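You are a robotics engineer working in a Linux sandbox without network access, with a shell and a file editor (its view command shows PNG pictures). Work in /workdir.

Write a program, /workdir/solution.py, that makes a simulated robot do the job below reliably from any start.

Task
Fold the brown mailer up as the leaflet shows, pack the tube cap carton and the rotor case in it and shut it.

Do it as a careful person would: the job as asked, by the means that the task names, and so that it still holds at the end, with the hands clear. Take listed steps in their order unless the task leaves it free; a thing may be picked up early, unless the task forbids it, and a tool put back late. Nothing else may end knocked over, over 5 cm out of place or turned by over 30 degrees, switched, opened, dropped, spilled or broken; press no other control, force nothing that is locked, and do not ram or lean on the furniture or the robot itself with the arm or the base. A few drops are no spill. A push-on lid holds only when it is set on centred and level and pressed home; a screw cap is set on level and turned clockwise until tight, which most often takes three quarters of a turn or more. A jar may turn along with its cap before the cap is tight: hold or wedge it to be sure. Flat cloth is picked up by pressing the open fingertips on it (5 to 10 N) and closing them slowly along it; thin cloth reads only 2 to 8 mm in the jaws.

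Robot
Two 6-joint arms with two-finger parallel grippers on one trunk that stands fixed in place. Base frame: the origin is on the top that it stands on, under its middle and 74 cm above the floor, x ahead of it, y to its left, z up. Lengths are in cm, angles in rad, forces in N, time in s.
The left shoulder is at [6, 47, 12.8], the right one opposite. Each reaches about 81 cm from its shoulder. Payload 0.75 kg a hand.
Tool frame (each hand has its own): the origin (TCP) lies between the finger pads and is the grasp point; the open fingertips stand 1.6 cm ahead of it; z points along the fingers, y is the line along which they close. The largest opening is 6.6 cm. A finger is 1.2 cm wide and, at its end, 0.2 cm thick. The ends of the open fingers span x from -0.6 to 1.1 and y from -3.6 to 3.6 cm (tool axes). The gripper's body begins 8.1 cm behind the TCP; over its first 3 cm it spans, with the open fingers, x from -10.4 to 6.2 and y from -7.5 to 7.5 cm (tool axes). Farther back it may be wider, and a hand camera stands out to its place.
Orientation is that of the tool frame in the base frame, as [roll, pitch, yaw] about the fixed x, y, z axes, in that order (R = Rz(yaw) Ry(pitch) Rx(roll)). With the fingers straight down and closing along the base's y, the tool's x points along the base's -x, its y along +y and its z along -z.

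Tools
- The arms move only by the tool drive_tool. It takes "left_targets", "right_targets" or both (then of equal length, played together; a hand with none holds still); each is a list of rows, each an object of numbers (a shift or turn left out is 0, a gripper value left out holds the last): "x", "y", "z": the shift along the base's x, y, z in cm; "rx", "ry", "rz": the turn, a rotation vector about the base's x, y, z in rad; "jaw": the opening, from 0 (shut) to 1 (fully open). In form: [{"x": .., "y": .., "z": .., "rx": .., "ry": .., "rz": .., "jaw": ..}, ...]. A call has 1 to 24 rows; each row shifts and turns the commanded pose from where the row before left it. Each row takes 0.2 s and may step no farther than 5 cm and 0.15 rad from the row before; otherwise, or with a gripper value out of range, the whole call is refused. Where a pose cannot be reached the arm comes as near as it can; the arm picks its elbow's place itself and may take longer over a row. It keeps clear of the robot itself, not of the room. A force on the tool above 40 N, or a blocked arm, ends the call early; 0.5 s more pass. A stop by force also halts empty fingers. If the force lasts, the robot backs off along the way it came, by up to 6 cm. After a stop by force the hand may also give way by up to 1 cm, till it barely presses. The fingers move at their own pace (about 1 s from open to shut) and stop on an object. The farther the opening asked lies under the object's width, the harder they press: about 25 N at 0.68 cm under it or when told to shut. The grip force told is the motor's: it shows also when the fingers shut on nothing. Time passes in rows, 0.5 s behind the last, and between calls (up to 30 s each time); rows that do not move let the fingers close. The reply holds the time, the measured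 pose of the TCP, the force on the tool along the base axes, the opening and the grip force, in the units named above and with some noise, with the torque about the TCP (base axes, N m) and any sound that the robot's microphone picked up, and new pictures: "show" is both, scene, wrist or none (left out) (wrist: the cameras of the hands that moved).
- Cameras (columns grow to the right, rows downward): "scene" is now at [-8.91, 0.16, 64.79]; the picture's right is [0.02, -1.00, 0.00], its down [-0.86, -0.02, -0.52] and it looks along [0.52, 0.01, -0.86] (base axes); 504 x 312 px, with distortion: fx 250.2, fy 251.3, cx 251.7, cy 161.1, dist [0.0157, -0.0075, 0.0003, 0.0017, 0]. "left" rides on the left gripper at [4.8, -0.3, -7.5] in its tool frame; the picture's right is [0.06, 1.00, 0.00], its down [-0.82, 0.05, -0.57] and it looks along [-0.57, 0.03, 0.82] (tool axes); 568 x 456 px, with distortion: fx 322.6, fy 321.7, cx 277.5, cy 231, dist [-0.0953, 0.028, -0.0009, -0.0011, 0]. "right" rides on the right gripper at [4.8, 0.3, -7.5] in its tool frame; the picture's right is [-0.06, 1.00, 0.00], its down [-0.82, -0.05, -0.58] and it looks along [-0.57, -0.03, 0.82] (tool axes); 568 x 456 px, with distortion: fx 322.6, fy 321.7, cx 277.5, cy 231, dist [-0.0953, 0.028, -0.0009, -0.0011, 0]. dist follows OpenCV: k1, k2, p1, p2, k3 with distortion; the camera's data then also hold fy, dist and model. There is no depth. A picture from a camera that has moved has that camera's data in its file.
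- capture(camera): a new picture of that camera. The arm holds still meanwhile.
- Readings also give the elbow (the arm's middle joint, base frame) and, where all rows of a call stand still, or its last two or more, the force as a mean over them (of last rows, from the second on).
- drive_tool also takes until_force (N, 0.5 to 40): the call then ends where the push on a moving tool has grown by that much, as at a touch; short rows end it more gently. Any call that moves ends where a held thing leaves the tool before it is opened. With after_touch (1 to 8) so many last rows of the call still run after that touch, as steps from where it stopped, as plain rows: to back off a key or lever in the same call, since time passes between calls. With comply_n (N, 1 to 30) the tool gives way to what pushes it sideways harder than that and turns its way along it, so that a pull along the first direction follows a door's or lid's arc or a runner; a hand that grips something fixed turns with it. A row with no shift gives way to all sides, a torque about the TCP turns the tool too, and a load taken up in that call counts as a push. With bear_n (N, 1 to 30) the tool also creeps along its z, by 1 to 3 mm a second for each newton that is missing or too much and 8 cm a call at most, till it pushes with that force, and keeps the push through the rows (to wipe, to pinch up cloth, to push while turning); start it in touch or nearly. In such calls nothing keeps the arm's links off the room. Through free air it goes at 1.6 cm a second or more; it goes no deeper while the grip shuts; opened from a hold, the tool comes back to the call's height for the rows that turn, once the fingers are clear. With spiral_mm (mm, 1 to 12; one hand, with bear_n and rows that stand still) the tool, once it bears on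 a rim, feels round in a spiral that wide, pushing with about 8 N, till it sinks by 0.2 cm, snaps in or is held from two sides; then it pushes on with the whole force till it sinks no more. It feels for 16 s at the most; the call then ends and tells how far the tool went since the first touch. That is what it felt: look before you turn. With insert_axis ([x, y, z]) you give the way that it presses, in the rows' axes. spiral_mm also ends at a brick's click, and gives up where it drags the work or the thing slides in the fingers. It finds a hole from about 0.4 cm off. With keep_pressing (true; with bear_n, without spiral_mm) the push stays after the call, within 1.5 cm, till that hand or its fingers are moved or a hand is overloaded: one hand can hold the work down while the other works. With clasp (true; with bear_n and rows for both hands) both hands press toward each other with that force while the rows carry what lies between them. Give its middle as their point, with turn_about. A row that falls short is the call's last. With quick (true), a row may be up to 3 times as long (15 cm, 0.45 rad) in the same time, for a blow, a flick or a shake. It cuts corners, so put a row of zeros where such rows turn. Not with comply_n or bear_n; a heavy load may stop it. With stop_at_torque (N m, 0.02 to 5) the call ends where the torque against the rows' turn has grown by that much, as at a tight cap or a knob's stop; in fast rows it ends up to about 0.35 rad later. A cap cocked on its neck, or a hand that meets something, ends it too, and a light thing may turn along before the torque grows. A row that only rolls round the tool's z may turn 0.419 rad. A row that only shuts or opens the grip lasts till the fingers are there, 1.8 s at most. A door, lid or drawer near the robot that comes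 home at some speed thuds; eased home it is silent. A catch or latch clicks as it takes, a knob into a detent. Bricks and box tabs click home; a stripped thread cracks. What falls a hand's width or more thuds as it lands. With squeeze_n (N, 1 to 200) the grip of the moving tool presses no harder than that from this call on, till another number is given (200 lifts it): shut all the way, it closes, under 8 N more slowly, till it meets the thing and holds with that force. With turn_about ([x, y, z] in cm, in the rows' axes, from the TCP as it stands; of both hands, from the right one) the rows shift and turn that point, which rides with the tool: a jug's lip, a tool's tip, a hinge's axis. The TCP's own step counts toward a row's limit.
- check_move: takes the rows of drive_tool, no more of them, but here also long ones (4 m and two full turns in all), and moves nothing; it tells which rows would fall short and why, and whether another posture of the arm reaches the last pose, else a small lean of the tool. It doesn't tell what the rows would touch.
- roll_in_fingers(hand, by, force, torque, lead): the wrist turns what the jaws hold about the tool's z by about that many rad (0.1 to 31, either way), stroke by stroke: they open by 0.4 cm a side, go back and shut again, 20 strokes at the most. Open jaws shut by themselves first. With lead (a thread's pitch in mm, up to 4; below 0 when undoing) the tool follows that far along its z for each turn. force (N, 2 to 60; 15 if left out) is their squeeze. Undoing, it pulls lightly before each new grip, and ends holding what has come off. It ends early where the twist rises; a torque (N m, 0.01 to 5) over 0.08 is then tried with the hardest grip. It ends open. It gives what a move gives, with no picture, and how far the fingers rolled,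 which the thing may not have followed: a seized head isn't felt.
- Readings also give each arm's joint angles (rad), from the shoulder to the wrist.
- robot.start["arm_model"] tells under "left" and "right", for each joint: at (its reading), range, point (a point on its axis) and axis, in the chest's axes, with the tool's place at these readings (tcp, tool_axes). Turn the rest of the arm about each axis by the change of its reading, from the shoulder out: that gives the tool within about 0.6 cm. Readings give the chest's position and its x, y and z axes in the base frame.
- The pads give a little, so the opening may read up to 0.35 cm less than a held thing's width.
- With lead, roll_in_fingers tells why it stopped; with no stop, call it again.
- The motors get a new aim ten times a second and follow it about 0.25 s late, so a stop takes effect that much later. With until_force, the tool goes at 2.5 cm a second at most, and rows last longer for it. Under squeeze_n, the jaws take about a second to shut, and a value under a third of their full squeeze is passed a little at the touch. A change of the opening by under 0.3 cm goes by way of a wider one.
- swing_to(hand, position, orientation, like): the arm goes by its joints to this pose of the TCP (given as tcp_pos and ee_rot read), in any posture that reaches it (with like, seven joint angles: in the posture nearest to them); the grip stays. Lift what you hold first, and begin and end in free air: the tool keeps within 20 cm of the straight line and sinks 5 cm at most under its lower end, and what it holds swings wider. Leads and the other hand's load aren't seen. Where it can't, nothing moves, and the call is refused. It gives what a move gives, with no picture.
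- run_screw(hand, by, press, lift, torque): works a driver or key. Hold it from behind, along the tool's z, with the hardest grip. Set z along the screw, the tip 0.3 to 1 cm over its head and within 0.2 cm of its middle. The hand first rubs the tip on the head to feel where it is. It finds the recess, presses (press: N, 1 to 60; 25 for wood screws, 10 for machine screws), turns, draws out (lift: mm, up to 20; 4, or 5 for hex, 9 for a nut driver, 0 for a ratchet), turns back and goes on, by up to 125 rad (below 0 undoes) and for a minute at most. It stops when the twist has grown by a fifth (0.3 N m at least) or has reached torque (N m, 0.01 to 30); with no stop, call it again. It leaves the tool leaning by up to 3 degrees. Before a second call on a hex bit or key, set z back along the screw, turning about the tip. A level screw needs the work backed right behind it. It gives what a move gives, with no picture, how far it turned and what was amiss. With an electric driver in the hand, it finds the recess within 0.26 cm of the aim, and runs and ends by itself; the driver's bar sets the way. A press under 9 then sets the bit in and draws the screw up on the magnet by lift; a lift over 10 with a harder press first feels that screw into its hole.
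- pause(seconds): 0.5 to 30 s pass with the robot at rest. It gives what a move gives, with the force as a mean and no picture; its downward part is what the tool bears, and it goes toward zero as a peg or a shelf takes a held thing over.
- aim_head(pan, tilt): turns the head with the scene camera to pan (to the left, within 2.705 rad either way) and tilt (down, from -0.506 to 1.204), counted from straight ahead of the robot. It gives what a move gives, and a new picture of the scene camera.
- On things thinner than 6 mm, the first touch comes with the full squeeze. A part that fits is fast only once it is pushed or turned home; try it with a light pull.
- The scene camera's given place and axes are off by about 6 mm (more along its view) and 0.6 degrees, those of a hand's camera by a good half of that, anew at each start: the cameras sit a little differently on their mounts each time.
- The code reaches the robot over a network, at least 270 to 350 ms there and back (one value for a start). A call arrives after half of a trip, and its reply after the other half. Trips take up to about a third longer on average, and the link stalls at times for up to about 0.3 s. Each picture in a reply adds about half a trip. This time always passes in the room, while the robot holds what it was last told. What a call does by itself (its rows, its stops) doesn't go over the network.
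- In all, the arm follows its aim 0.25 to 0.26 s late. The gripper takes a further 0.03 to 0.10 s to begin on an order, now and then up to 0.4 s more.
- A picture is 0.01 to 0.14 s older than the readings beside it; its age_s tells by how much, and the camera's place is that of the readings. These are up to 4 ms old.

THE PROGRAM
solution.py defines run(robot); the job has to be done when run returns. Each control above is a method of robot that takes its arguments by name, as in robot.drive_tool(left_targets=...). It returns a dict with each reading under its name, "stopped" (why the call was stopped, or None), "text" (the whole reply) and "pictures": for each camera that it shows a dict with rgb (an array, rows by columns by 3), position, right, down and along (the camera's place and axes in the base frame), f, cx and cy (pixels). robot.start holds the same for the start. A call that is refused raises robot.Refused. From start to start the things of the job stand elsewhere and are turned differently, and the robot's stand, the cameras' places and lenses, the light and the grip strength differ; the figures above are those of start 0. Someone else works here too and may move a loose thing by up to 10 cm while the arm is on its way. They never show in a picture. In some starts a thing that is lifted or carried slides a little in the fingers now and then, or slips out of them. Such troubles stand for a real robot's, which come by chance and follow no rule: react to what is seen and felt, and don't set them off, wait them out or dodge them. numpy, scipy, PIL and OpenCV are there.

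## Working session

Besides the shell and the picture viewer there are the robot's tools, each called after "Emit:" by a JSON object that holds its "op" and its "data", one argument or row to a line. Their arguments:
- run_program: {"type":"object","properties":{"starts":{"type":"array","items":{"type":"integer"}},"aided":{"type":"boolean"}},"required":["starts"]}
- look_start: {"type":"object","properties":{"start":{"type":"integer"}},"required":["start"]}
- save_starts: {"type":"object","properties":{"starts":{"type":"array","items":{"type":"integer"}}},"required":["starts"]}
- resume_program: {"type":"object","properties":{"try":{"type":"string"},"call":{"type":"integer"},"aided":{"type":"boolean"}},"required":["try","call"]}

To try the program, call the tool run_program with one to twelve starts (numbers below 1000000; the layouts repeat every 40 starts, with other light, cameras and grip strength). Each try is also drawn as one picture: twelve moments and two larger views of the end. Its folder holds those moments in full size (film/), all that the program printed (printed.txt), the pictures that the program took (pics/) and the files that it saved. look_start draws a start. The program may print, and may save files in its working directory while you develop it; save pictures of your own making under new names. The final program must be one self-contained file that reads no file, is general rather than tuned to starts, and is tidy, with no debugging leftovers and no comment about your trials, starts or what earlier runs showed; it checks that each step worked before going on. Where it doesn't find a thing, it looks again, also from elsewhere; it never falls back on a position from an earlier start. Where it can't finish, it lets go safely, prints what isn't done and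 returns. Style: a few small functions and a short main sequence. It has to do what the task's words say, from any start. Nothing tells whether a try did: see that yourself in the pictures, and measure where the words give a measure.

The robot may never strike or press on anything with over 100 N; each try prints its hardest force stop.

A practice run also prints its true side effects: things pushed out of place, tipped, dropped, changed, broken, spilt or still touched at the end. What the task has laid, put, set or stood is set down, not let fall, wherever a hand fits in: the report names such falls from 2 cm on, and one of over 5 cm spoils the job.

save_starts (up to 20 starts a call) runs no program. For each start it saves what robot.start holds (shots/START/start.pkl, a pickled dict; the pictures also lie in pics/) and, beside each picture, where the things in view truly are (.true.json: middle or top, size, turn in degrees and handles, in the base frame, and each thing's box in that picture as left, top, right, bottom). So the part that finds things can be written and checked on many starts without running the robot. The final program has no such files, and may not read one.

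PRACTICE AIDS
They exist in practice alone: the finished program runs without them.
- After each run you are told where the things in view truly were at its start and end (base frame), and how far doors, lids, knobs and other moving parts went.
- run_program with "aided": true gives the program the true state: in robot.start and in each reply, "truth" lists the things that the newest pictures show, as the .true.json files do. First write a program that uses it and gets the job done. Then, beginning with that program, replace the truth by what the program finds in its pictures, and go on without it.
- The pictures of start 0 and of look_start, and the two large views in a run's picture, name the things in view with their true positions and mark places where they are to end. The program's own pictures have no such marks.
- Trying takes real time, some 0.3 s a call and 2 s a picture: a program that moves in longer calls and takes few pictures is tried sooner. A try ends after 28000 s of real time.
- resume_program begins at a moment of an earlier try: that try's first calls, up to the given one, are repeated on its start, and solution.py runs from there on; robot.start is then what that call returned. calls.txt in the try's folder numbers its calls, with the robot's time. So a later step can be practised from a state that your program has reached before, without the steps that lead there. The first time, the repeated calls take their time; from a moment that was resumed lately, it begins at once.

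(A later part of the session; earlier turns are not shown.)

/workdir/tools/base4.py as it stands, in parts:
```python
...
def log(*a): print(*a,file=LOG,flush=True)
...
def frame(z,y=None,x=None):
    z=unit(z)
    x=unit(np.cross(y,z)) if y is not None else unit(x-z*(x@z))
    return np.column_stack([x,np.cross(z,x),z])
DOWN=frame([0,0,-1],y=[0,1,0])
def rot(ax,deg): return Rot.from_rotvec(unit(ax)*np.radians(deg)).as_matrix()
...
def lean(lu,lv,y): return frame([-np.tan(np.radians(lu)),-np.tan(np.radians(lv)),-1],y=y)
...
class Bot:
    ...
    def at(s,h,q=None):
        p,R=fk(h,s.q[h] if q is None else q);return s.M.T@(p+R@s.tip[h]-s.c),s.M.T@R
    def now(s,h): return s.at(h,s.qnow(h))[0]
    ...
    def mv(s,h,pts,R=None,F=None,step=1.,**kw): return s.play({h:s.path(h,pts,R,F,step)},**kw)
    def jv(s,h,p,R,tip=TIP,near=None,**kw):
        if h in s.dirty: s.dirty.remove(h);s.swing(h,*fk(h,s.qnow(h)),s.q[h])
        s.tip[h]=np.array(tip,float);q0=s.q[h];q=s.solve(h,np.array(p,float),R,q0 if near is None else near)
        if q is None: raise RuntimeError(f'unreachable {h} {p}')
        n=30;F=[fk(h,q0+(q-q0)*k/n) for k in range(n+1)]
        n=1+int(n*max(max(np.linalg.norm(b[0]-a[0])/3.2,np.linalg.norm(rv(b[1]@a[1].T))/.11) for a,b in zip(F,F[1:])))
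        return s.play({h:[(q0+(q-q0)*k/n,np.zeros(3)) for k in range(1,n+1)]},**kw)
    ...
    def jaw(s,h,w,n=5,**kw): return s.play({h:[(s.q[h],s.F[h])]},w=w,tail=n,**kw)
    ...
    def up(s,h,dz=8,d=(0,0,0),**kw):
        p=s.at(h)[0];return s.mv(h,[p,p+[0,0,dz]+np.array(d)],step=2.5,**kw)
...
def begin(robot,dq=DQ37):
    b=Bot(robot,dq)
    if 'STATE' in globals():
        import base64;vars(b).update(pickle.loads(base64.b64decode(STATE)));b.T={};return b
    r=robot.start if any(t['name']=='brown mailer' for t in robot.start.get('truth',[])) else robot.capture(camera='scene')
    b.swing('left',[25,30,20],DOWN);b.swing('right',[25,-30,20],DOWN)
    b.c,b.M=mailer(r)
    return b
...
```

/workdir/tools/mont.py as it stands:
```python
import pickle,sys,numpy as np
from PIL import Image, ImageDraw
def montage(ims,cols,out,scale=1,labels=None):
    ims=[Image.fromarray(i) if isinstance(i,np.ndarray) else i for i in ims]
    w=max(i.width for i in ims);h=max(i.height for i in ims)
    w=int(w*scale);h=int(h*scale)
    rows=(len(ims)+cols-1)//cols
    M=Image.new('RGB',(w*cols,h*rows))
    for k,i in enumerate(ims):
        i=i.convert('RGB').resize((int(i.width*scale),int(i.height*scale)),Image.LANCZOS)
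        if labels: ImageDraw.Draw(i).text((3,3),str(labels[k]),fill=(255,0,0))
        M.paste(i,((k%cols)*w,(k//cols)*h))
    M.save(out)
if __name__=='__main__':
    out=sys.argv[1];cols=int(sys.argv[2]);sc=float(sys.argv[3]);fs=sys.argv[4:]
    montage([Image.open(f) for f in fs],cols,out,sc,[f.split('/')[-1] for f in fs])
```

```bash
cd /workdir; diff <(cat tools/base4.py) solution.py | cut -c1-260 | head -40; cat tools/l.sh tools/st.py; tail -25 runs/048_start37/calls.txt | cut -c1-150; ls start0/pics
```

```text
435a436,446
> def run(robot):
>     b=begin(robot);h='left';s=1;k='L'
>     b.up('left',3,d=[0,8,0]);b.up('right',9,d=[0,-3,0]);b.A.update(front=68,back=72,fearR=77,bearR=75,lid=-26,flap=-20)
>     brace(b,'right',-1,show='wrist')
>     W=[(46,43,21,4,28,2),(80,65,26,4,28,1),(88,66,26,4,28,0),(91,80,30,4,25,0),(91,85,55,4,20,0),(91,85,72,4,10,0),(91,85,88,4,0,0)]
>     roll_over(b,h,1,W[:3]);upright(b,'right',-1,show='both');roll_over(b,h,1,W[2:],first=False)
>     b.mv(h,[0,8,2.1],lean(0,0,V),w=[b.w[h],0],F=-3*Z,tail=3,show='wrist');log('*',extra(b.last)[:200])
>     b.jaw(h,3,show='wrist');b.up(h,8,show='wrist')
>     b.jv('left',[3,28,18],DOWN);b.up('right',12,d=[0,-3,0]);b.jv('right',[3,-28,18],DOWN,show='scene')
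> 
> STATE=b'gASV4AYAAAAAAAB9lCiMAW6USwmMAmRxlH2UKIwEbGVmdJSMFm51bXB5Ll9jb3JlLm11bHRpYXJyYXmUjAxfcmVjb25zdHJ1Y3SUk5SMBW51bXB5lIwHbmRhcnJheZSTlEsAhZRDAWKUh5RSlChLAUsGhZRoCIwFZHR5cGWUk5SMAmY4lImIh5RSlChLA4wBPJROTk5K/////0r/////SwB0lGKJQzCKA7r/2ISGP89t1oloc4o/LKEHz0
#!/bin/bash
# compact log: each truth line with the move before it
d=$(ls -d /workdir/runs/* | tail -1); echo $d; tail -3 $d/printed.txt 2>/dev/null | cut -c1-250
python3 - $d <<'P'
import sys,re,os
L=[l.rstrip() for l in open(sys.argv[1]+'/log.txt')];out=[];prev={}
for i,l in enumerate(L):
    if l.startswith('   #'):
        t=l.split();keep=[]
        for x in t:
            if '=' in x:
                k,v=x.split('=')
                if prev.get(k)==v: continue
                prev[k]=v
            keep.append(x)
        m=L[i-1] if i and not L[i-1].startswith('   #') else ''
        m=re.sub(r'-?\d+\.\d+',lambda x:f'{float(x[0]):.1f}',re.sub(r' +',' ',re.sub(r' to \[.*?\]','',m))).replace('[ ','[').replace(' ]',']')
        out.append(m[:150]+' '+' '.join(keep).replace(', 0.2]',']'))
    elif 'stop' in l or 'short' in l or l.startswith('*'): out.append(l[:260])
print('\n'.join(out[-int(os.environ.get('N',45)):]))
P
if [ -n "$1" ]; then cd $d/pics; python3 /workdir/tools/mont.py /workdir/v/a.png ${2:-4} ${3:-0.7} $(ls $1 | grep -v ^000 | tail -${K:-16}); fi
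"""st.py RUN TIME: append the saved Bot state at the call nearest that time to solution.py; prints the call number"""
import sys,pickle,glob,base64
d=glob.glob(f'/workdir/runs/{sys.argv[1]}_*')[0];t=float(sys.argv[2]);f=open(d+'/state.pkl','rb');S=[]
try:
    while 1: S.append(pickle.load(f))
except EOFError: pass
ts,st=min(S,key=lambda s:abs(s[0]-t))
c=min((l.split() for l in open(d+'/calls.txt') if l[0].isdigit()),key=lambda l:abs(float(l[1])-ts))
open('/workdir/solution.py','a').write(f'\nSTATE={base64.b64encode(pickle.dumps(st))!r}\n');print(d.split('/')[-1],'t',ts,'call',c)
168 431.0 s drive_tool
169 432.5 s drive_tool
170 434.6 s drive_tool
171 437.1 s drive_tool
172 438.7 s drive_tool
173 440.2 s drive_tool
174 441.8 s drive_tool
175 445.0 s drive_tool
176 447.1 s drive_tool
177 449.5 s drive_tool
178 451.9 s drive_tool
179 454.7 s drive_tool
180 457.8 s drive_tool
181 460.1 s drive_tool
182 461.7 s drive_tool
183 464.8 s drive_tool
184 467.2 s drive_tool
185 469.1 s drive_tool
186 471.7 s drive_tool
187 473.9 s drive_tool
188 475.1 s swing_to
189 477.7 s drive_tool
190 480.4 s drive_tool
191 481.4 s swing_to
192 485.5 s drive_tool
000_left.json
000_left.png
000_right.json
000_right.png
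000_scene.json
000_scene.png
```

View /workdir/start0/pics/000_scene.png

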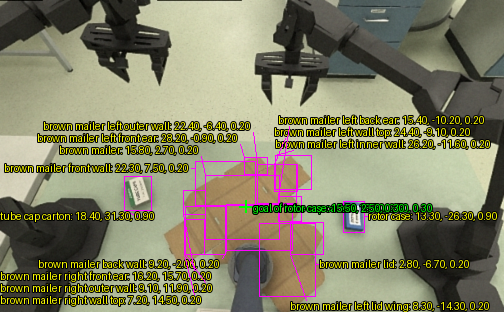

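```bash
cd /workdir; K=12 tools/l.sh '*left.png' 4 0.7; python3 - <<'E'
import pickle,json
r=pickle.load(open('shots/37/start.pkl','rb'))
T=json.load(open('shots/37/pics/000_scene.true.json'))
for t in T['things'][:6]: print({k:v for k,v in t.items()})
E
```

```text
/workdir/runs/048_start37
442 r err [-0.3 -0.1 -0.0] push [0.8 0.6 -4.1] F 9 w 5.9 #10 [24.8, 1.5] y86 t0 back=72 front=70 bearR=75 fearR=79 innerR=20 lid=-26 fearL=77 innerL=19 topL=46
450 l err [0.1 0.0 0.0] push [-0.2 -1. -0.7] F 5 w 6.0 #11 [24.8, 1.5] y86 t0 fearR=80 bearL=85 fearL=84 innerL=26 wingL=8 outerL=78 topL=67
452 l err [0.2 0.1 0.1] push [-0.2 -2.9 -3.2] F 7 w 5.3 #12 [24.8, 1.5] y86 t0 back=71 bearL=91 fearL=91 innerL=27 outerL=88 topL=64
455 r err [-0.0 -0.2 -0.1] push [1.1 2.6 -10.6] F 19 w 2.1 #13 [24.8, 1.5] y86 t0 back=92 bearR=74 fearR=76 bearL=89 fearL=89 outerL=89 topL=63
458 l err [0.3 0.1 0.2] push [-0. -3.2 -6.4] F 11 w 5.2 #14 [24.9, 1.5] y86 t0 front=91 bearR=75 fearR=77 bearL=90 fearL=90 innerL=42 outerL=90 topL=67
460 l to [-0.    6.68  2.44] err [0.48 0.09 0.46] push [0. 0. 0.] F 2 w 4.1 stopped in row 7 (left hand): the held thing left the tool; the commanded pose is now the measured one
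460 l err [0.5 0.1 0.5] push [0. 0. 0.] F 2 w 4.1 stopped in row 7 (left hand): the held thing left the tool; the commanded pose is now the measured o #15 [24.9, 1.4] y85 t0 back=91 fearR=78 innerL=65 topL=69
462 r err [-0.0 -0.1 0.0] push [0.5 0.8 -11.] F 21 w 2.1 #16 [24.9, 1.4] y85 t0 bearR=77 fearR=79 bearL=89 outerL=89 topL=75
465 l err [0.2 0.2 0.0] push [-1.2 -0.9 -1.3] F 4 w 2.5 #17 [24.9, 1.4] y85 t0 fearR=80 innerL=82 topL=77
467 l err [0.1 -0. 0.1] push [-0.6 1.6 -2.4] F 5 w 1.7 #18 [24.9, 1.4] y86 t0 innerL=91 topL=78
469 l err [0.1 0.0 0.0] push [-0.8 1.1 -4.8] F 9 w 0.9 #19 [24.8, 1.4] y86 t0 back=92 fearR=79 innerL=112 outerL=90 topL=68
*
472 l err [-0.1 0.3 -0.2] push [-0.9 1.5 -4.7] F 3 w 3.1 #20 [24.8, 1.4] y86 t0 innerL=100 outerL=89 topL=69
474 l err [-0.0 0.0 -0.1] push [-0.5 0.6 -0.8] F 3 w 3.0 #21 [24.9, 1.6, 0.9] y86 t5 outerR=5 innerL=74 outerL=86 topL=62
486 r err [0.0 0.0 -0.0] push [-0.5 -0.5 -0.3] F 5 w 2.2 #22 [24.9, 1.7] y86 t0 bearR=70 fearR=73 bearL=78 innerL=60 outerL=51 topL=46
{'name': 'brown mailer', 'centre': [22.7, 2.4, 0.2], 'size': [16.6, 10.3, 0.3], 'yaw': 95.0, 'tilt': 0, 'foot_top_z': [0.0, 0.3], 'box': [220, 189, 282, 226]}
{'name': 'tube cap carton', 'centre': [18.8, 30.3, 0.9], 'size': [8.0, 4.8, 1.8], 'yaw': 23.0, 'tilt': 0, 'foot_top_z': [0.0, 1.8], 'box': [135, 196, 158, 230]}
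{'name': 'brown mailer inside', 'top': [22.3, 2.3, 0.3], 'size': [12.2, 7.6], 'yaw': 95.0}
{'name': 'rotor case', 'centre': [18.2, -29.6, 0.9], 'size': [7.2, 4.4, 1.8], 'yaw': 30.0, 'tilt': 0, 'foot_top_z': [0.0, 1.8], 'box': [356, 212, 390, 245]}
{'name': 'brown mailer left wall top', 'centre': [24.0, -12.2, 0.2], 'moves': 'turns', 'axis': [-1.0, -0.09, 0.0], 'pivot': [24.0, -11.8, 0.2], 'now': -0.0, 'shut_open': [90.0, 0.0], 'box': [299, 189, 306, 222]}
{'name': 'brown mailer left outer wall', 'centre': [23.7, -8.9, 0.2], 'moves': 'turns', 'axis': [-1.0, -0.09, 0.0], 'pivot': [23.5, -5.9, 0.2], 'now': -0.0, 'shut_open': [90.0, 0.0], 'box': [279, 188, 305, 224]}
```

View /workdir/v/a.png

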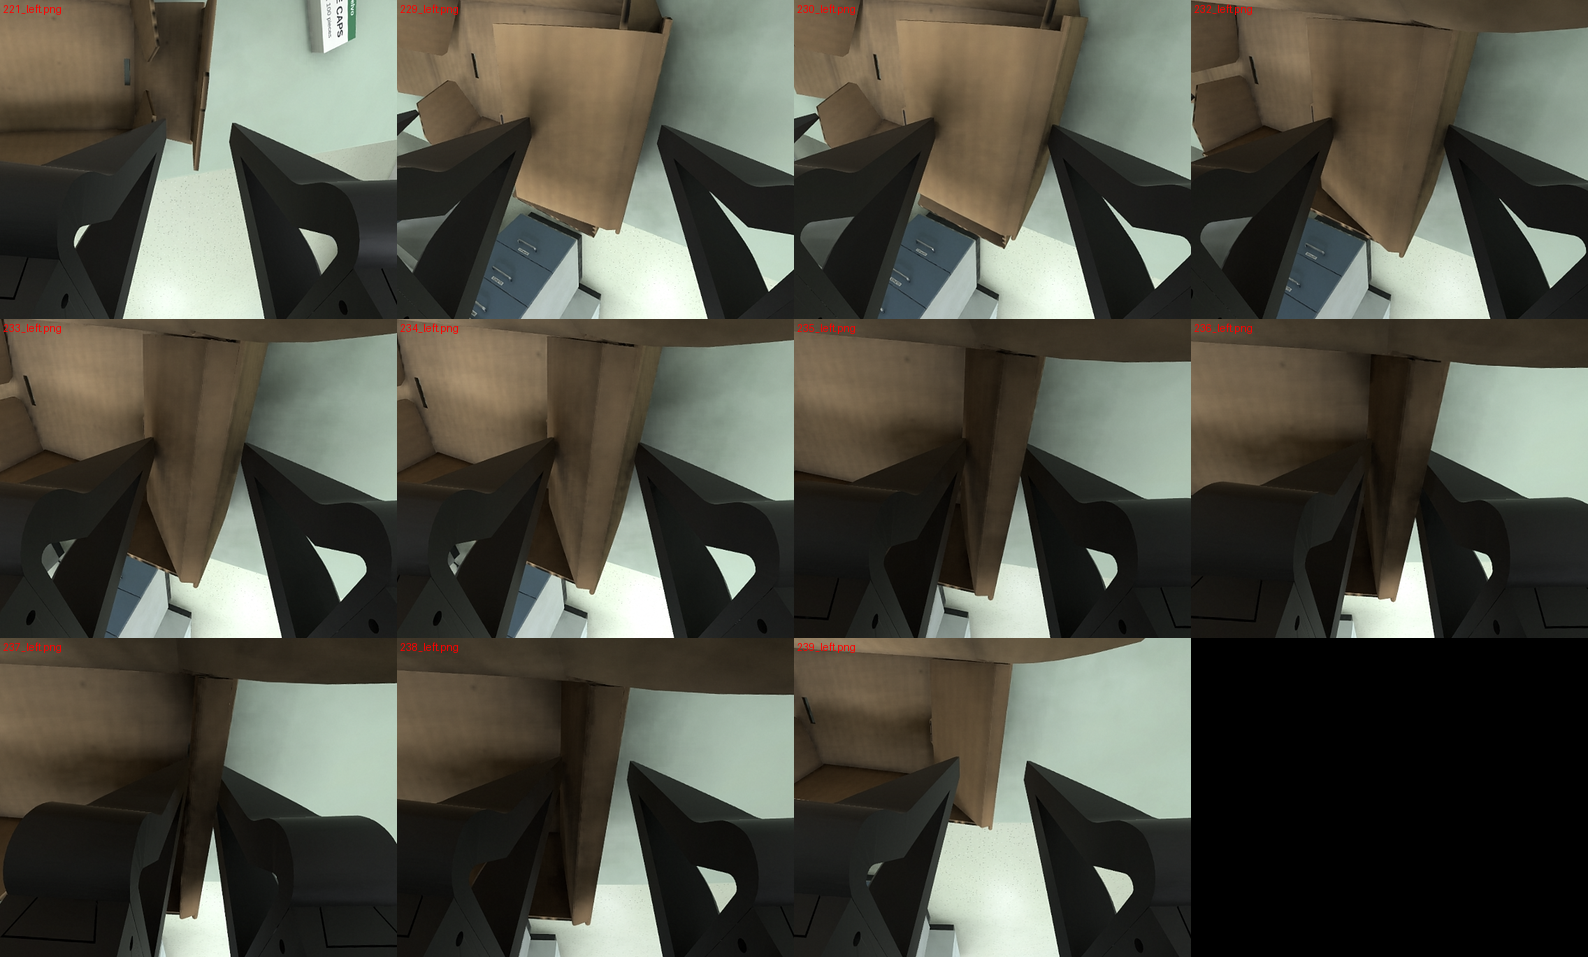

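```bash
cd /workdir; cat tools/base4.py - > solution.py <<'E'
def run(robot):
    b=begin(robot);h='left';s=1;k='L'
    p,R=b.at(h);log('*',p,R,b.w)
    for w in (1.45,1.1):
        b.mv(h,[0,8.48-w/2,p[2]],lean(0,0,V),w=[b.w[h],w],F=-6*Z,tail=3,show='wrist')
    for F in (12,20):
        b.mv(h,[0,8.0,p[2]-.2],lean(0,0,V),F=-F*Z,tail=3,show='wrist')
    for ln,w in ((-6,1.4),(-12,1.75)):
        R=lean(0,ln,V);q=np.array([0,7.49,p[2]-.4])+R[:,1]*w/2
        b.mv(h,q,R,w=[b.w[h],w],F=-12*Z,tail=3,show='wrist')
    b.jaw(h,4,show='wrist')
E
python3 tools/st.py 048 467
```

```text
048_start37 t 467.2 call ['184', '467.2', 's', 'drive_tool']
```

Emit:
{"op": "resume_program", "data": {
  "try": "048_start37",
  "call": 184,
  "aided": true
}}

```text
start 37: the program ran to its end; ended at 484 s after 8 calls; force stops 0; side effects: mailer is still touched; mailer left front ear is still touched; mailer left back ear is still touched; mailer right inner is still touched; picture: runs/049_start37/film.png
truly, at the start (base frame, cm): brown mailer middle [22.7, 2.4, 0.2], turned 95.0 degrees; tube cap carton middle [18.8, 30.3, 0.9], turned 23.0 degrees; brown mailer inside top [22.3, 2.3, 0.3], turned 95.0 degrees; rotor case middle [18.2, -29.6, 0.9], turned 30.0 degrees; brown mailer left wall top middle [24.0, -12.2, 0.2], turned to -0.0 degrees (shut 90.0, open 0.0); brown mailer left outer wall middle [23.7, -8.9, 0.2], turned to -0.0 degrees (shut 90.0, open 0.0); brown mailer left inner wall middle [24.3, -15.3, 0.2], turned to -0.0 degrees (shut 90.0, open 0.0); brown mailer left front ear middle [31.6, -7.1, 0.2], turned to -0.0 degrees (shut 90.0, open 0.0); brown mailer left back ear middle [15.7, -8.6, 0.2], turned to 0.0 degrees (shut 90.0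, open 0.0); brown mailer front wall middle [30.7, 3.1, 0.2], turned to 0.0 degrees (shut 90.0, open 0.0); brown mailer right front ear middle [29.7, 13.3, 0.2], turned to -0.0 degrees (shut 90.0, open 0.0); brown mailer back wall middle [14.6, 1.6, 0.2], turned to -0.0 degrees (shut 90.0, open 0.0); brown mailer right outer wall middle [21.7, 13.6, 0.2], turned to -0.0 degrees (shut 90.0, open 0.0); brown mailer right wall top middle [21.4, 16.9, 0.2], turned to -0.0 degrees (shut 90.0, open 0.0); brown mailer right inner wall middle [21.1, 20.1, 0.2], turned to -0.0 degrees (shut 90.0, open 0.0); brown mailer left lid wing middle [7.6, -8.4, 0.2], turned to 0.0 degrees (shut 90.0, open 0.0)
truly, at the end (base frame, cm): brown mailer middle [24.9, 1.6, 0.2], turned 86.0 degrees; tube cap carton middle [18.8, 30.3, 0.9], turned 23.0 degrees; brown mailer inside top [24.5, 1.6, 0.3], turned 86.0 degrees; rotor case middle [18.2, -29.6, 0.9], turned 30.0 degrees; brown mailer right outer wall middle [25.5, 9.9, 3.1], turned to 89.6 degrees (shut 90.0, open 0.0); brown mailer right inner wall middle [25.4, 8.9, 3.5], turned to 104.0 degrees (shut 90.0, open 0.0); brown mailer right back ear middle [22.6, 9.8, 2.9], turned to 89.5 degrees (shut 90.0, open 0.0); brown mailer right wall top middle [25.4, 9.6, 6.2], turned to 69.0 degrees (shut 90.0, open 0.0); brown mailer left back ear middle [21.3, -6.8, 2.9], turned to 73.6 degrees (shut 90.0, open 0.0); brown mailer left front ear middle [27.1, -7.2, 2.9], turned to 75.9 degrees (shut 90.0, open 0.0); brown mailer left outer wall middle [24.0, -9.7, 0.2], turned to 0.9 degrees (shut 90.0, open 0.0); brown mailer left wall top middle [23.8, -13.0, 0.3], turned to 0.6 degrees (shut 90.0, open 0.0); brown mailer left lid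 wing middle [17.0, -7.2, 10.6], turned to 1.1 degrees (shut 90.0, open 0.0); brown mailer left inner wall middle [23.6, -16.0, 1.3], turned to 20.1 degrees (shut 90.0, open 0.0); brown mailer back wall middle [19.8, 1.9, 3.1], turned to 91.5 degrees (shut 90.0, open 0.0); brown mailer front wall middle [29.9, 1.2, 3.1], turned to 91.2 degrees (shut 90.0, open 0.0)
truly, parts that move: brown mailer left wall top turns from 90 (shut) to 0 (open) degrees: -0 at the start, -0 to 0.7 on the way, 0.6 at the end; brown mailer left outer wall turns from 90 (shut) to 0 (open) degrees: -0 at the start, -0 to 1.2 on the way, 0.9 at the end; brown mailer left inner wall turns from 90 (shut) to 0 (open) degrees: -0 at the start, -0 to 20.1 on the way, 20.1 at the end; brown mailer left front ear turns from 90 (shut) to 0 (open) degrees: -0 at the start, -0 to 79.7 on the way, 75.9 at the end; brown mailer left back ear turns from 90 (shut) to 0 (open) degrees: 0 at the start, 0 to 77.3 on the way, 73.6 at the end; brown mailer front wall turns from 90 (shut) to 0 (open) degrees: 0 at the start, 0 to 91.2 on the way, 91.2 at the end; brown mailer right front ear turns from 90 (shut) to 0 (open) degrees: -0 at the start, -0 to 90.9 on the way, 89.5 at the end; brown mailer back wall turns from 90 (shut) to 0 (open) degrees: -0 at the start, -0 to 92.3 on the way, 91.5 at the end
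```

```bash
cd /workdir; tools/l.sh
```

```text
/workdir/runs/049_start37
* [-0.    7.71  2.13] [[-1.  0. -0.]
469 l err [0.1 -0.0 0.0] push [-0.7 0.8 -6.7] F 4 w 1.7 #19 [24.9, 1.4] y86 t0 back=91 front=91 bearR=77 fearR=79 bearL=89 fearL=89 innerL=92 outerL=89 topL=78
471 l to [-0.    7.93  2.13] err [ 0.08  0.16 -0.02] push [0. 0. 0.] F 3 w 0.96 stopped in row 4 (left hand): the held thing left the tool; the commanded pose is now the measured one
471 l err [0.1 0.2 -0.0] push [0. 0. 0.] F 3 w 1.0 stopped in row 4 (left hand): the held thing left the tool; the commanded pose is now the measured  #20 [24.9, 1.4] y86 t0 innerR=20 bearL=90 fearL=90 innerL=110 outerL=90 topL=69
473 r err [-0.0 -0.1 0.] push [-0.1 0.8 -11.1] F 21 w 2.2 #21 [24.9, 1.5] y86 t0 back=92 bearR=75 fearR=77 innerL=108 topL=70
475 l err [-0.5 0.3 -1.2] push [0.1 2.4 0.5] F 3 w 1.1 #22 [24.9, 1.5] y86 t0 innerL=110
477 l err [-0.8 0.3 -1.6] push [0.6 2.4 -1.2] F 9 w 1.1 #23 [24.8, 1.6] y86 t0 bearR=74 fearR=76
479 l err [-0.6 0.3 -1.2] push [0. 1.2 -0.3] F 5 w 1.4 #24 [24.8, 1.6] y86 t1 topL=69
481 l err [-0.5 0.2 -1.2] push [0. 1. -0.1] F 6 w 1.8 #25 [24.8, 1.6] y86 t1
484 l err [-0.4 0.6 -1.1] push [0.6 -2.4 -0.4] F 10 w 3.9 #26 [24.9, 1.6] y86 t0 innerL=104
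```

```bash
cd /workdir; cat tools/base4.py - > solution.py <<'E'
def run(robot):
    b=begin(robot);h='left';s=1;k='L'
    p,R=b.at(h)
    b.mv(h,[0,7.9,3.2],lean(0,0,V),tail=2,show='wrist')
    b.jaw(h,0,squeeze_n=8,show='wrist')
    for F in (10,18,26):
        b.mv(h,[0,8.0,3.2],lean(0,0,V),F=-F*Z,tail=3,show='wrist')
    b.jaw(h,0,squeeze_n=200,show='wrist')
    p=b.now(h)
    for ln in (-5,-10,-15):
        b.mv(h,p,lean(0,ln,V),F=-20*Z,tail=3,show='wrist')
    b.jaw(h,4,show='wrist')
    for t in b.last['truth']:
        if 'right' in t['name']: log('*',t['name'],t['centre'],t['pivot'],t['now'])
E
python3 tools/st.py 048 467
```

```text
048_start37 t 467.2 call ['184', '467.2', 's', 'drive_tool']
```

Emit:
{"op": "resume_program", "data": {
  "try": "048_start37",
  "call": 184,
  "aided": true
}}

```text
start 37: the program ran to its end; ended at 490 s after 11 calls; force stops 0; side effects: mailer is still touched; mailer left front ear is still touched; mailer left back ear is still touched; picture: runs/050_start37/film.png
truly, at the start (base frame, cm): brown mailer middle [22.7, 2.4, 0.2], turned 95.0 degrees; tube cap carton middle [18.8, 30.3, 0.9], turned 23.0 degrees; brown mailer inside top [22.3, 2.3, 0.3], turned 95.0 degrees; rotor case middle [18.2, -29.6, 0.9], turned 30.0 degrees; brown mailer left wall top middle [24.0, -12.2, 0.2], turned to -0.0 degrees (shut 90.0, open 0.0); brown mailer left outer wall middle [23.7, -8.9, 0.2], turned to -0.0 degrees (shut 90.0, open 0.0); brown mailer left inner wall middle [24.3, -15.3, 0.2], turned to -0.0 degrees (shut 90.0, open 0.0); brown mailer left front ear middle [31.6, -7.1, 0.2], turned to -0.0 degrees (shut 90.0, open 0.0); brown mailer left back ear middle [15.7, -8.6, 0.2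], turned to 0.0 degrees (shut 90.0, open 0.0); brown mailer front wall middle [30.7, 3.1, 0.2], turned to 0.0 degrees (shut 90.0, open 0.0); brown mailer right front ear middle [29.7, 13.3, 0.2], turned to -0.0 degrees (shut 90.0, open 0.0); brown mailer back wall middle [14.6, 1.6, 0.2], turned to -0.0 degrees (shut 90.0, open 0.0); brown mailer right outer wall middle [21.7, 13.6, 0.2], turned to -0.0 degrees (shut 90.0, open 0.0); brown mailer right wall top middle [21.4, 16.9, 0.2], turned to -0.0 degrees (shut 90.0, open 0.0); brown mailer right inner wall middle [21.1, 20.1, 0.2], turned to -0.0 degrees (shut 90.0, open 0.0); brown mailer left lid wing middle [7.6, -8.4, 0.2], turned to 0.0 degrees (shut 90.0, open 0.0)
truly, at the end (base frame, cm): brown mailer middle [24.7, 1.6, 0.2], turned 87.0 degrees; tube cap carton middle [18.8, 30.3, 0.9], turned 23.0 degrees; brown mailer inside top [24.3, 1.6, 0.3], turned 87.0 degrees; rotor case middle [18.2, -29.6, 0.9], turned 30.0 degrees; brown mailer right outer wall middle [25.1, 9.9, 3.1], turned to 90.3 degrees (shut 90.0, open 0.0); brown mailer right inner wall middle [25.0, 9.2, 3.4], turned to 104.1 degrees (shut 90.0, open 0.0); brown mailer right wall top middle [25.0, 9.6, 6.1], turned to 75.0 degrees (shut 90.0, open 0.0); brown mailer left back ear middle [21.3, -6.9, 2.9], turned to 73.8 degrees (shut 90.0, open 0.0); brown mailer left front ear middle [27.2, -7.1, 3.0], turned to 75.5 degrees (shut 90.0, open 0.0); brown mailer left outer wall middle [24.1, -9.7, 0.2], turned to 0.9 degrees (shut 90.0, open 0.0); brown mailer left wall top middle [24.0, -13.0, 0.3], turned to 0.6 degrees (shut 90.0, open 0.0); brown mailer left lid wing middle [17.2, -7.4, 10.6], turned to 1.1 degrees (shut 90.0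, open 0.0); brown mailer left inner wall middle [23.8, -15.9, 1.3], turned to 20.1 degrees (shut 90.0, open 0.0); brown mailer back wall middle [19.6, 1.9, 3.1], turned to 91.4 degrees (shut 90.0, open 0.0); brown mailer front wall middle [29.8, 1.4, 3.1], turned to 90.1 degrees (shut 90.0, open 0.0); brown mailer right lid wing middle [18.3, 11.3, 10.7], turned to 7.7 degrees (shut 90.0, open 0.0)
truly, parts that move: brown mailer left wall top turns from 90 (shut) to 0 (open) degrees: -0 at the start, -0 to 0.7 on the way, 0.6 at the end; brown mailer left outer wall turns from 90 (shut) to 0 (open) degrees: -0 at the start, -0 to 3.2 on the way, 0.9 at the end; brown mailer left inner wall turns from 90 (shut) to 0 (open) degrees: -0 at the start, -0 to 20.1 on the way, 20.1 at the end; brown mailer left front ear turns from 90 (shut) to 0 (open) degrees: -0 at the start, -0 to 79.7 on the way, 75.5 at the end; brown mailer left back ear turns from 90 (shut) to 0 (open) degrees: 0 at the start, 0 to 77.3 on the way, 73.8 at the end; brown mailer front wall turns from 90 (shut) to 0 (open) degrees: 0 at the start, 0 to 91.3 on the way, 90.1 at the end; brown mailer right front ear turns from 90 (shut) to 0 (open) degrees: -0 at the start, -0 to -0 on the way, -0 at the end; brown mailer back wall turns from 90 (shut) to 0 (open) degrees: -0 at the start, -0 to 91.5 on the way, 91.4 at the end
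```

```bash
cd /workdir; tools/l.sh
```

```text
/workdir/runs/050_start37
469 l to [-0.   7.9  3.2] err [-0.07 -0.04  0.04] push [0. 0. 0.] F 2 w 1.54 stopped in row 4 (left hand): the held thing left the tool; the commanded pose is now the measured one
469 l err [-0.1 -0.0 0.0] push [0. 0. 0.] F 2 w 1.5 stopped in row 4 (left hand): the held thing left the tool; the commanded pose is now the measured #19 [24.8, 1.6, 0.6] y86 t3 back=91 bearR=76 fearR=78 innerR=20 outerR=3 bearL=89 innerL=96 wingL=8 outerL=89 topL=75
471 r err [-0.0 -0.2 -0.1] push [0.2 0.9 -11.3] F 18 w 2.2 #20 [24.8, 1.6, 0.5] y86 t2 front=91 bearR=75 fearR=77
473 l err [-0.0 0.0 -0.3] push [-0.3 0.5 3.3] F 7 w 1.5 #21 [24.8, 1.6, 0.5] y86 t2
475 l err [-0.3 0.1 -0.5] push [0.1 1. -4.2] F 6 w 1.4 #22 [24.7, 1.7, 0.3] y87 t1 bearR=73 fearR=74 outerR=2 innerL=97
477 l err [-0.5 0.2 -0.8] push [0.5 2. -9.6] F 13 w 1.4 #23 [24.6, 1.8, 0.1] y88 t0 bearR=72 fearR=73
479 l err [-0.5 0.2 -1.0] push [0.5 2.3 -16.] F 15 w 1.5 #24 [24.6, 1.8, 0.1] y88 t0
482 l err [-0.5 0.4 -1.1] push [0.1 1.6 -16.] F 15 w 0.8 #25 [24.6, 1.8] y88 t0 back=92 fearR=74 bearL=90 innerL=111 outerL=90 topL=69
484 l err [0.0 0.0 -0.0] push [0.9 -0.1 -18.9] F 28 w 0.9 #26 [24.6, 1.8] y88 t0 front=90 innerL=110 topL=70
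485 l err [0. 0.1 -0.1] push [0.2 1.3 -19.3] F 31 w 1.1 #27 [24.6, 1.7] y88 t0 back=91 innerL=107 topL=73
487 l err [0.0 0.2 -0.1] push [0.4 0.3 -17.3] F 35 w 1.5 #28 [24.6, 1.7] y88 t0 innerL=106 topL=74
490 l err [-0.1 0.8 -1.3] push [1.1 -4.9 -2.8] F 21 w 3.7 #29 [24.7, 1.6] y87 t0 bearR=74 fearR=76 innerL=104 topL=75
* brown mailer right outer wall [25.1, 9.9, 3.1] [25.1, 9.9, 0.2] 90.3
* brown mailer right inner wall [25.0, 9.2, 3.4] [25.0, 9.2, 6.2] 104.1
* brown mailer right back ear [22.2, 9.7, 2.9] [20.0, 9.8, 3.2] 89.8
* brown mailer right wall top [25.0, 9.6, 6.1] [25.1, 9.9, 6.1] 75.0
```

```bash
cd /workdir; grep -il -E "click|sound" runs/0[45]*/log.txt runs/0[45]*/printed.txt; python3 - <<'E'
import pickle,glob
for f in sorted(glob.glob('runs/050*/snap*.pkl'))[-4:]:
    r,_=pickle.load(open(f,'rb'));print([k for k in r if not k.startswith(('left','right'))],[l for l in r['text'].split('\n') if not l.startswith(('left','right','chest'))])
E
K=4 tools/l.sh '*left.png' 4 0.7 >/dev/null
```

```text
['stopped', 'text', 't', 'chest position', 'chest axes', 'head pan, tilt', 'truth', 'pictures'] ['t: 483.5', 'head pan, tilt: [0.056, 0.949]']
['stopped', 'text', 't', 'chest position', 'chest axes', 'head pan, tilt', 'truth', 'pictures'] ['t: 485.3', 'head pan, tilt: [0.056, 0.949]']
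['stopped', 'text', 't', 'chest position', 'chest axes', 'head pan, tilt', 'truth', 'pictures'] ['t: 487.1', 'head pan, tilt: [0.056, 0.949]']
['stopped', 'text', 't', 'chest position', 'chest axes', 'head pan, tilt', 'truth', 'pictures'] ['t: 489.7', 'head pan, tilt: [0.056, 0.949]']
```

View /workdir/v/a.png

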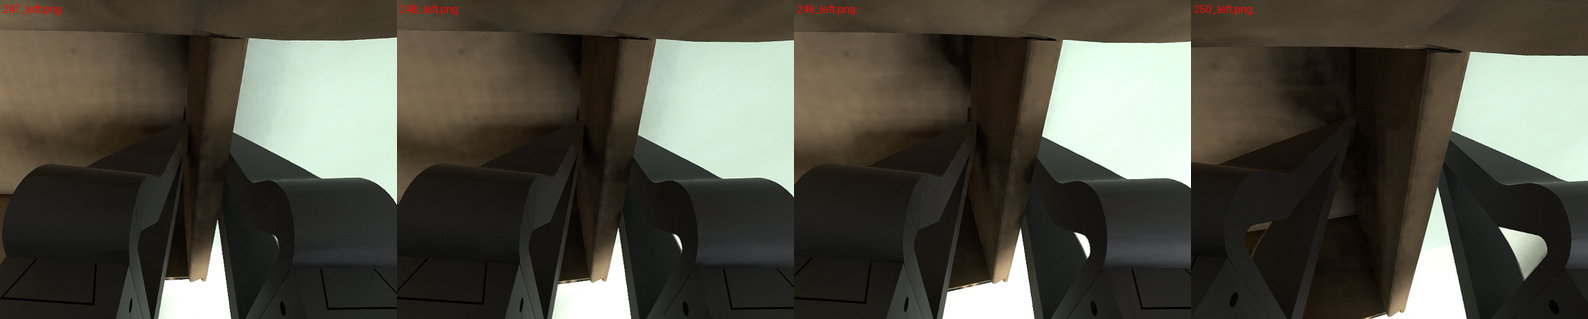

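```bash
cd /workdir; cat tools/base4.py - > solution.py <<'E'
def run(robot):
    b=begin(robot);h='left';s=1;k='L'
    b.mv(h,[0,8,3],lean(0,0,V),w=4,show='wrist')
    b.mv(h,[0,8,9],show='wrist')
    b.mv(h,[0,7.9,8],lean(0,0,V),w=0,tail=3)
    b.mv(h,[0,7.9,6.3],F=-4*Z,step=.4,show='wrist')
    for F in (10,16,22):
        b.mv(h,[0,7.9,6.2],F=-F*Z,tail=3,show='wrist')
    b.up(h,5,show='wrist')
    b.jaw('right',4);b.up('right',10,d=[0,-3,0],show='both')
    b.jv('left',[3,28,18],DOWN);b.jv('right',[3,-28,18],DOWN,show='scene')
E
python3 tools/st.py 050 490
```

```text
050_start37 t 489.7 call ['195', '489.7', 's', 'drive_tool']
```

Emit:
{"op": "resume_program", "data": {
  "try": "050_start37",
  "call": 195,
  "aided": true
}}

```text
start 37: the program ran to its end; ended at 522 s after 14 calls; force stops 0; side effects: none; picture: runs/051_start37/film.png
truly, at the start (base frame, cm): brown mailer middle [22.7, 2.4, 0.2], turned 95.0 degrees; tube cap carton middle [18.8, 30.3, 0.9], turned 23.0 degrees; brown mailer inside top [22.3, 2.3, 0.3], turned 95.0 degrees; rotor case middle [18.2, -29.6, 0.9], turned 30.0 degrees; brown mailer left wall top middle [24.0, -12.2, 0.2], turned to -0.0 degrees (shut 90.0, open 0.0); brown mailer left outer wall middle [23.7, -8.9, 0.2], turned to -0.0 degrees (shut 90.0, open 0.0); brown mailer left inner wall middle [24.3, -15.3, 0.2], turned to -0.0 degrees (shut 90.0, open 0.0); brown mailer left front ear middle [31.6, -7.1, 0.2], turned to -0.0 degrees (shut 90.0, open 0.0); brown mailer left back ear middle [15.7, -8.6, 0.2], turned to 0.0 degrees (shut 90.0, open 0.0); brown mailer front wall middle [30.7, 3.1, 0.2], turned to 0.0 degrees (shut 90.0, open 0.0); brown mailer right front ear middle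 [29.7, 13.3, 0.2], turned to -0.0 degrees (shut 90.0, open 0.0); brown mailer back wall middle [14.6, 1.6, 0.2], turned to -0.0 degrees (shut 90.0, open 0.0); brown mailer right outer wall middle [21.7, 13.6, 0.2], turned to -0.0 degrees (shut 90.0, open 0.0); brown mailer right wall top middle [21.4, 16.9, 0.2], turned to -0.0 degrees (shut 90.0, open 0.0); brown mailer right inner wall middle [21.1, 20.1, 0.2], turned to -0.0 degrees (shut 90.0, open 0.0); brown mailer left lid wing middle [7.6, -8.4, 0.2], turned to 0.0 degrees (shut 90.0, open 0.0)
truly, at the end (base frame, cm): brown mailer middle [24.2, 2.6, 0.2], turned 91.0 degrees; tube cap carton middle [18.8, 30.3, 0.9], turned 23.0 degrees; brown mailer inside top [23.8, 2.6, 0.3], turned 91.0 degrees; rotor case middle [18.2, -29.6, 0.9], turned 30.0 degrees; brown mailer left inner wall middle [24.4, -14.9, 1.3], turned to 20.1 degrees (shut 90.0, open 0.0); brown mailer right lid wing middle [16.2, 11.9, 10.5], turned to 7.7 degrees (shut 90.0, open 0.0); brown mailer right wall top middle [24.1, 10.7, 6.1], turned to 89.5 degrees (shut 90.0, open 0.0); brown mailer left lid wing middle [16.2, -6.8, 10.4], turned to 1.1 degrees (shut 90.0, open 0.0); brown mailer left wall top middle [24.3, -11.9, 0.2], turned to 0.6 degrees (shut 90.0, open 0.0); brown mailer right outer wall middle [24.1, 11.0, 3.1], turned to 89.5 degrees (shut 90.0, open 0.0); brown mailer right inner wall middle [24.1, 10.3, 3.2], turned to 89.8 degrees (shut 90.0, open 0.0); brown mailer left front ear middle [27.8, -6.4, 3.2], turned to 60.4 degrees (shut 90.0, open 0.0); brown mailer left outer wall middle [24.3, -8.7, 0.2], turned to 0.8 degrees (shut 90.0, open 0.0); brown mailer left back ear middle [20.8, -6.5, 3.1], turned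 to 59.9 degrees (shut 90.0, open 0.0); brown mailer lid middle [16.1, 2.5, 10.4], turned to -25.4 degrees (shut 90.0, open 0.0); brown mailer front wall middle [29.6, 2.7, 3.1], turned to 83.4 degrees (shut 90.0, open 0.0)
truly, parts that move: brown mailer left wall top turns from 90 (shut) to 0 (open) degrees: -0 at the start, -0 to 0.7 on the way, 0.6 at the end; brown mailer left outer wall turns from 90 (shut) to 0 (open) degrees: -0 at the start, -0 to 3.8 on the way, 0.8 at the end; brown mailer left inner wall turns from 90 (shut) to 0 (open) degrees: -0 at the start, -0 to 20.1 on the way, 20.1 at the end; brown mailer left front ear turns from 90 (shut) to 0 (open) degrees: -0 at the start, -0 to 79.7 on the way, 60.4 at the end; brown mailer left back ear turns from 90 (shut) to 0 (open) degrees: 0 at the start, 0 to 77.3 on the way, 59.9 at the end; brown mailer front wall turns from 90 (shut) to 0 (open) degrees: 0 at the start, 0 to 91.3 on the way, 83.4 at the end; brown mailer right front ear turns from 90 (shut) to 0 (open) degrees: -0 at the start, -0 to 89.4 on the way, 89.4 at the end; brown mailer back wall turns from 90 (shut) to 0 (open) degrees: -0 at the start, -0 to 91.5 on the way, 85.8 at the end
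```

```bash
cd /workdir; K=12 tools/l.sh '*.png' 4 0.7
```

```text
/workdir/runs/051_start37
492 l err [-0.1 -0.1 -0.3] push [0.6 -0.4 6.] F 7 w 4.0 #30 [24.7, 1.6] y87 t1 back=91 front=90 bearR=74 fearR=76 innerR=20 bearL=90 innerL=104 outerL=90 topL=75
494 l err [-0.0 -0.1 -0.1] push [0.1 0.4 2.4] F 2 w 4.0 #31 [24.7, 1.6, 0.3] y87 t1 lid=-25 wingL=8
498 l err [-0.2 0.1 -0.1] push [0.7 -0.2 -4.1] F 15 w 0.0 heard: click #32 [24.7, 1.6] y87 t0 bearR=73 fearR=75 innerL=92 topL=87
500 l err [-0.2 0.1 -0.1] push [0.8 0. -10.8] F 20 w 0.0 #33 [24.7, 1.6] y87 t0 innerL=85 topL=94
502 l err [-0.2 0.1 -0.1] push [0.8 0.1 -16.8] F 29 w 0.0 #34 [24.7, 1.6] y87 t0
505 l err [-0.2 0.1 -0.1] push [0.5 0.2 -22.9] F 33 w 0.0 #35 [24.7, 1.6] y87 t0
507 l err [-0.0 -0.0 -0.2] push [0.3 0.4 2.] F 4 w 0.0 #36 [24.7, 1.6] y87 t0 bearR=74 fearR=76
512 r err [0.0 0.0 -0.2] push [-0.1 -0.6 4.4] F 4 w 4.0 #37 [24.2, 2.6] y91 t0 back=86 front=83 bearR=60 fearR=60 bearL=89 fearL=89 innerL=90 topL=90
521 r err [0.2 -0.1 0.0] push [-0.3 0.3 1.2] F 4 w 4.0 #38 [24.2, 2.6] y91 t0
```

View /workdir/v/a.png

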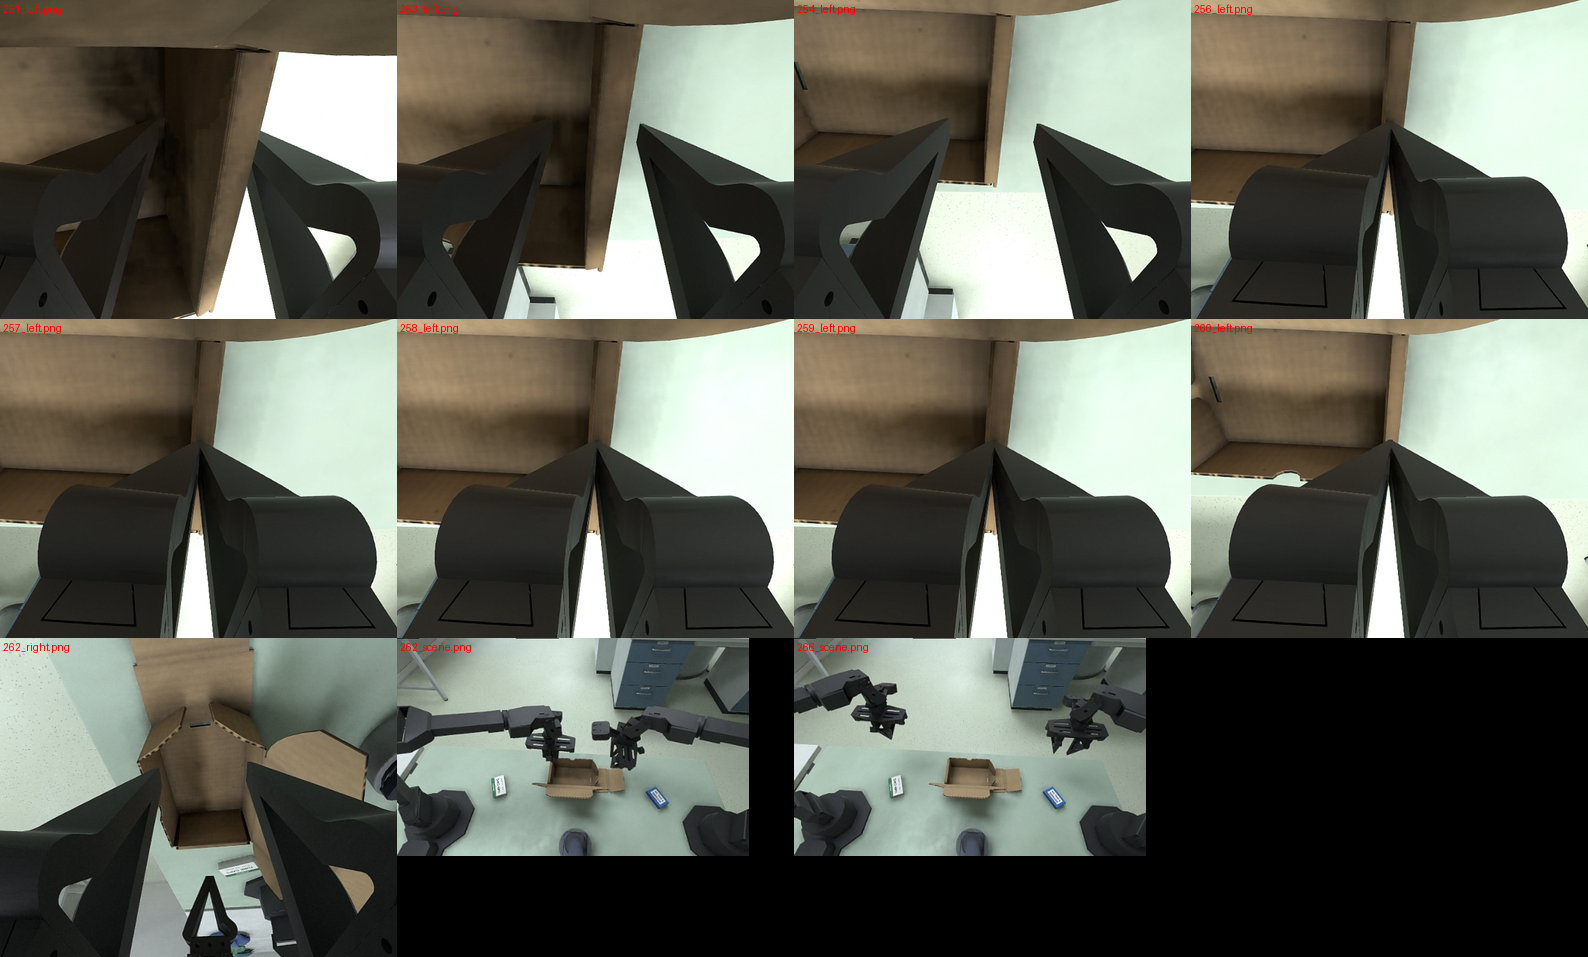

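```bash
cd /workdir
grep -n "clamp" runs/03[01]*/solution.py | tail -4 | cut -c1-220; grep -m12 -E " l to" runs/030*/log.txt | cut -c1-150
cat tools/base4.py - > solution.py <<'E'
def clamp2(b,h,e,n,amax=45,N=18,P=20,flip=1,w=6.6,show=None,gap=.2,side=0):
    ax=np.cross(n,Z);R0=frame(-Z-ax*np.tan(np.radians(side)),y=-n*flip);tip=np.array([0,flip*w/2,1.6])
    Rk=lambda a:rot(ax,a)@R0
    p=e-n*(w-gap)+.3*Z
    b.jv(h,p+5*Z,Rk(-2),tip,w=w)
    b.mv(h,p+Z,step=2,tail=0);b.mv(h,p,F=-6*Z,step=.4);p=b.now(h)
    b.mv(h,p,Rk(-2),F=-P*Z,tail=0,show=show)
    b.jaw(h,0,squeeze_n=N,show=show)
    w1=b.last[h+'_grip_width'];b.tip[h]=np.array([0,flip*w1/2,1.6]);p=b.at(h)[0]*Z+b.now(h)*[1,1,0]
    for A in (np.linspace(0,20,7),np.linspace(23,amax,7)):
        b.mv(h,[p]*len(A),[Rk(k) for k in A],F=-P*Z,show=show)
    w1=min(6.6,b.last[h+'_grip_width']+.5)
    b.mv(h,[p+.3*Z,p-1.5*b.at(h)[1][:,2]+2*Z,p+7*Z],w=w1,step=2,squeeze_n=200,show=show)
def run(robot):
    b=begin(robot)
    clamp2(b,'left',np.array([2.5,20.5,0]),V,N=6,P=15,flip=-1,show='wrist')
    clamp2(b,'right',np.array([2.5,-20.5,0]),-V,N=9,P=16,flip=1,show='wrist')
E
```

```text
runs/030_start37/solution.py:265:def clamp(b,h,e,n,amax=40,N=18,P=20,flip=1,w=6.6,show=None,gap=.3,side=0):
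runs/030_start37/solution.py:282:    clamp(b,h,np.array([11,-3.,0]),U,42,show='wrist');sync(b)
runs/031_start37/solution.py:178:def clamp(b,h,e,n,amax=60,N=12,P=22,flip=1,w=6.6,show=None,gap=.3):
runs/031_start37/solution.py:266:def clamp(b,h,e,n,amax=40,N=18,P=20,flip=1,w=6.6,show=None,gap=.3,side=0):
```

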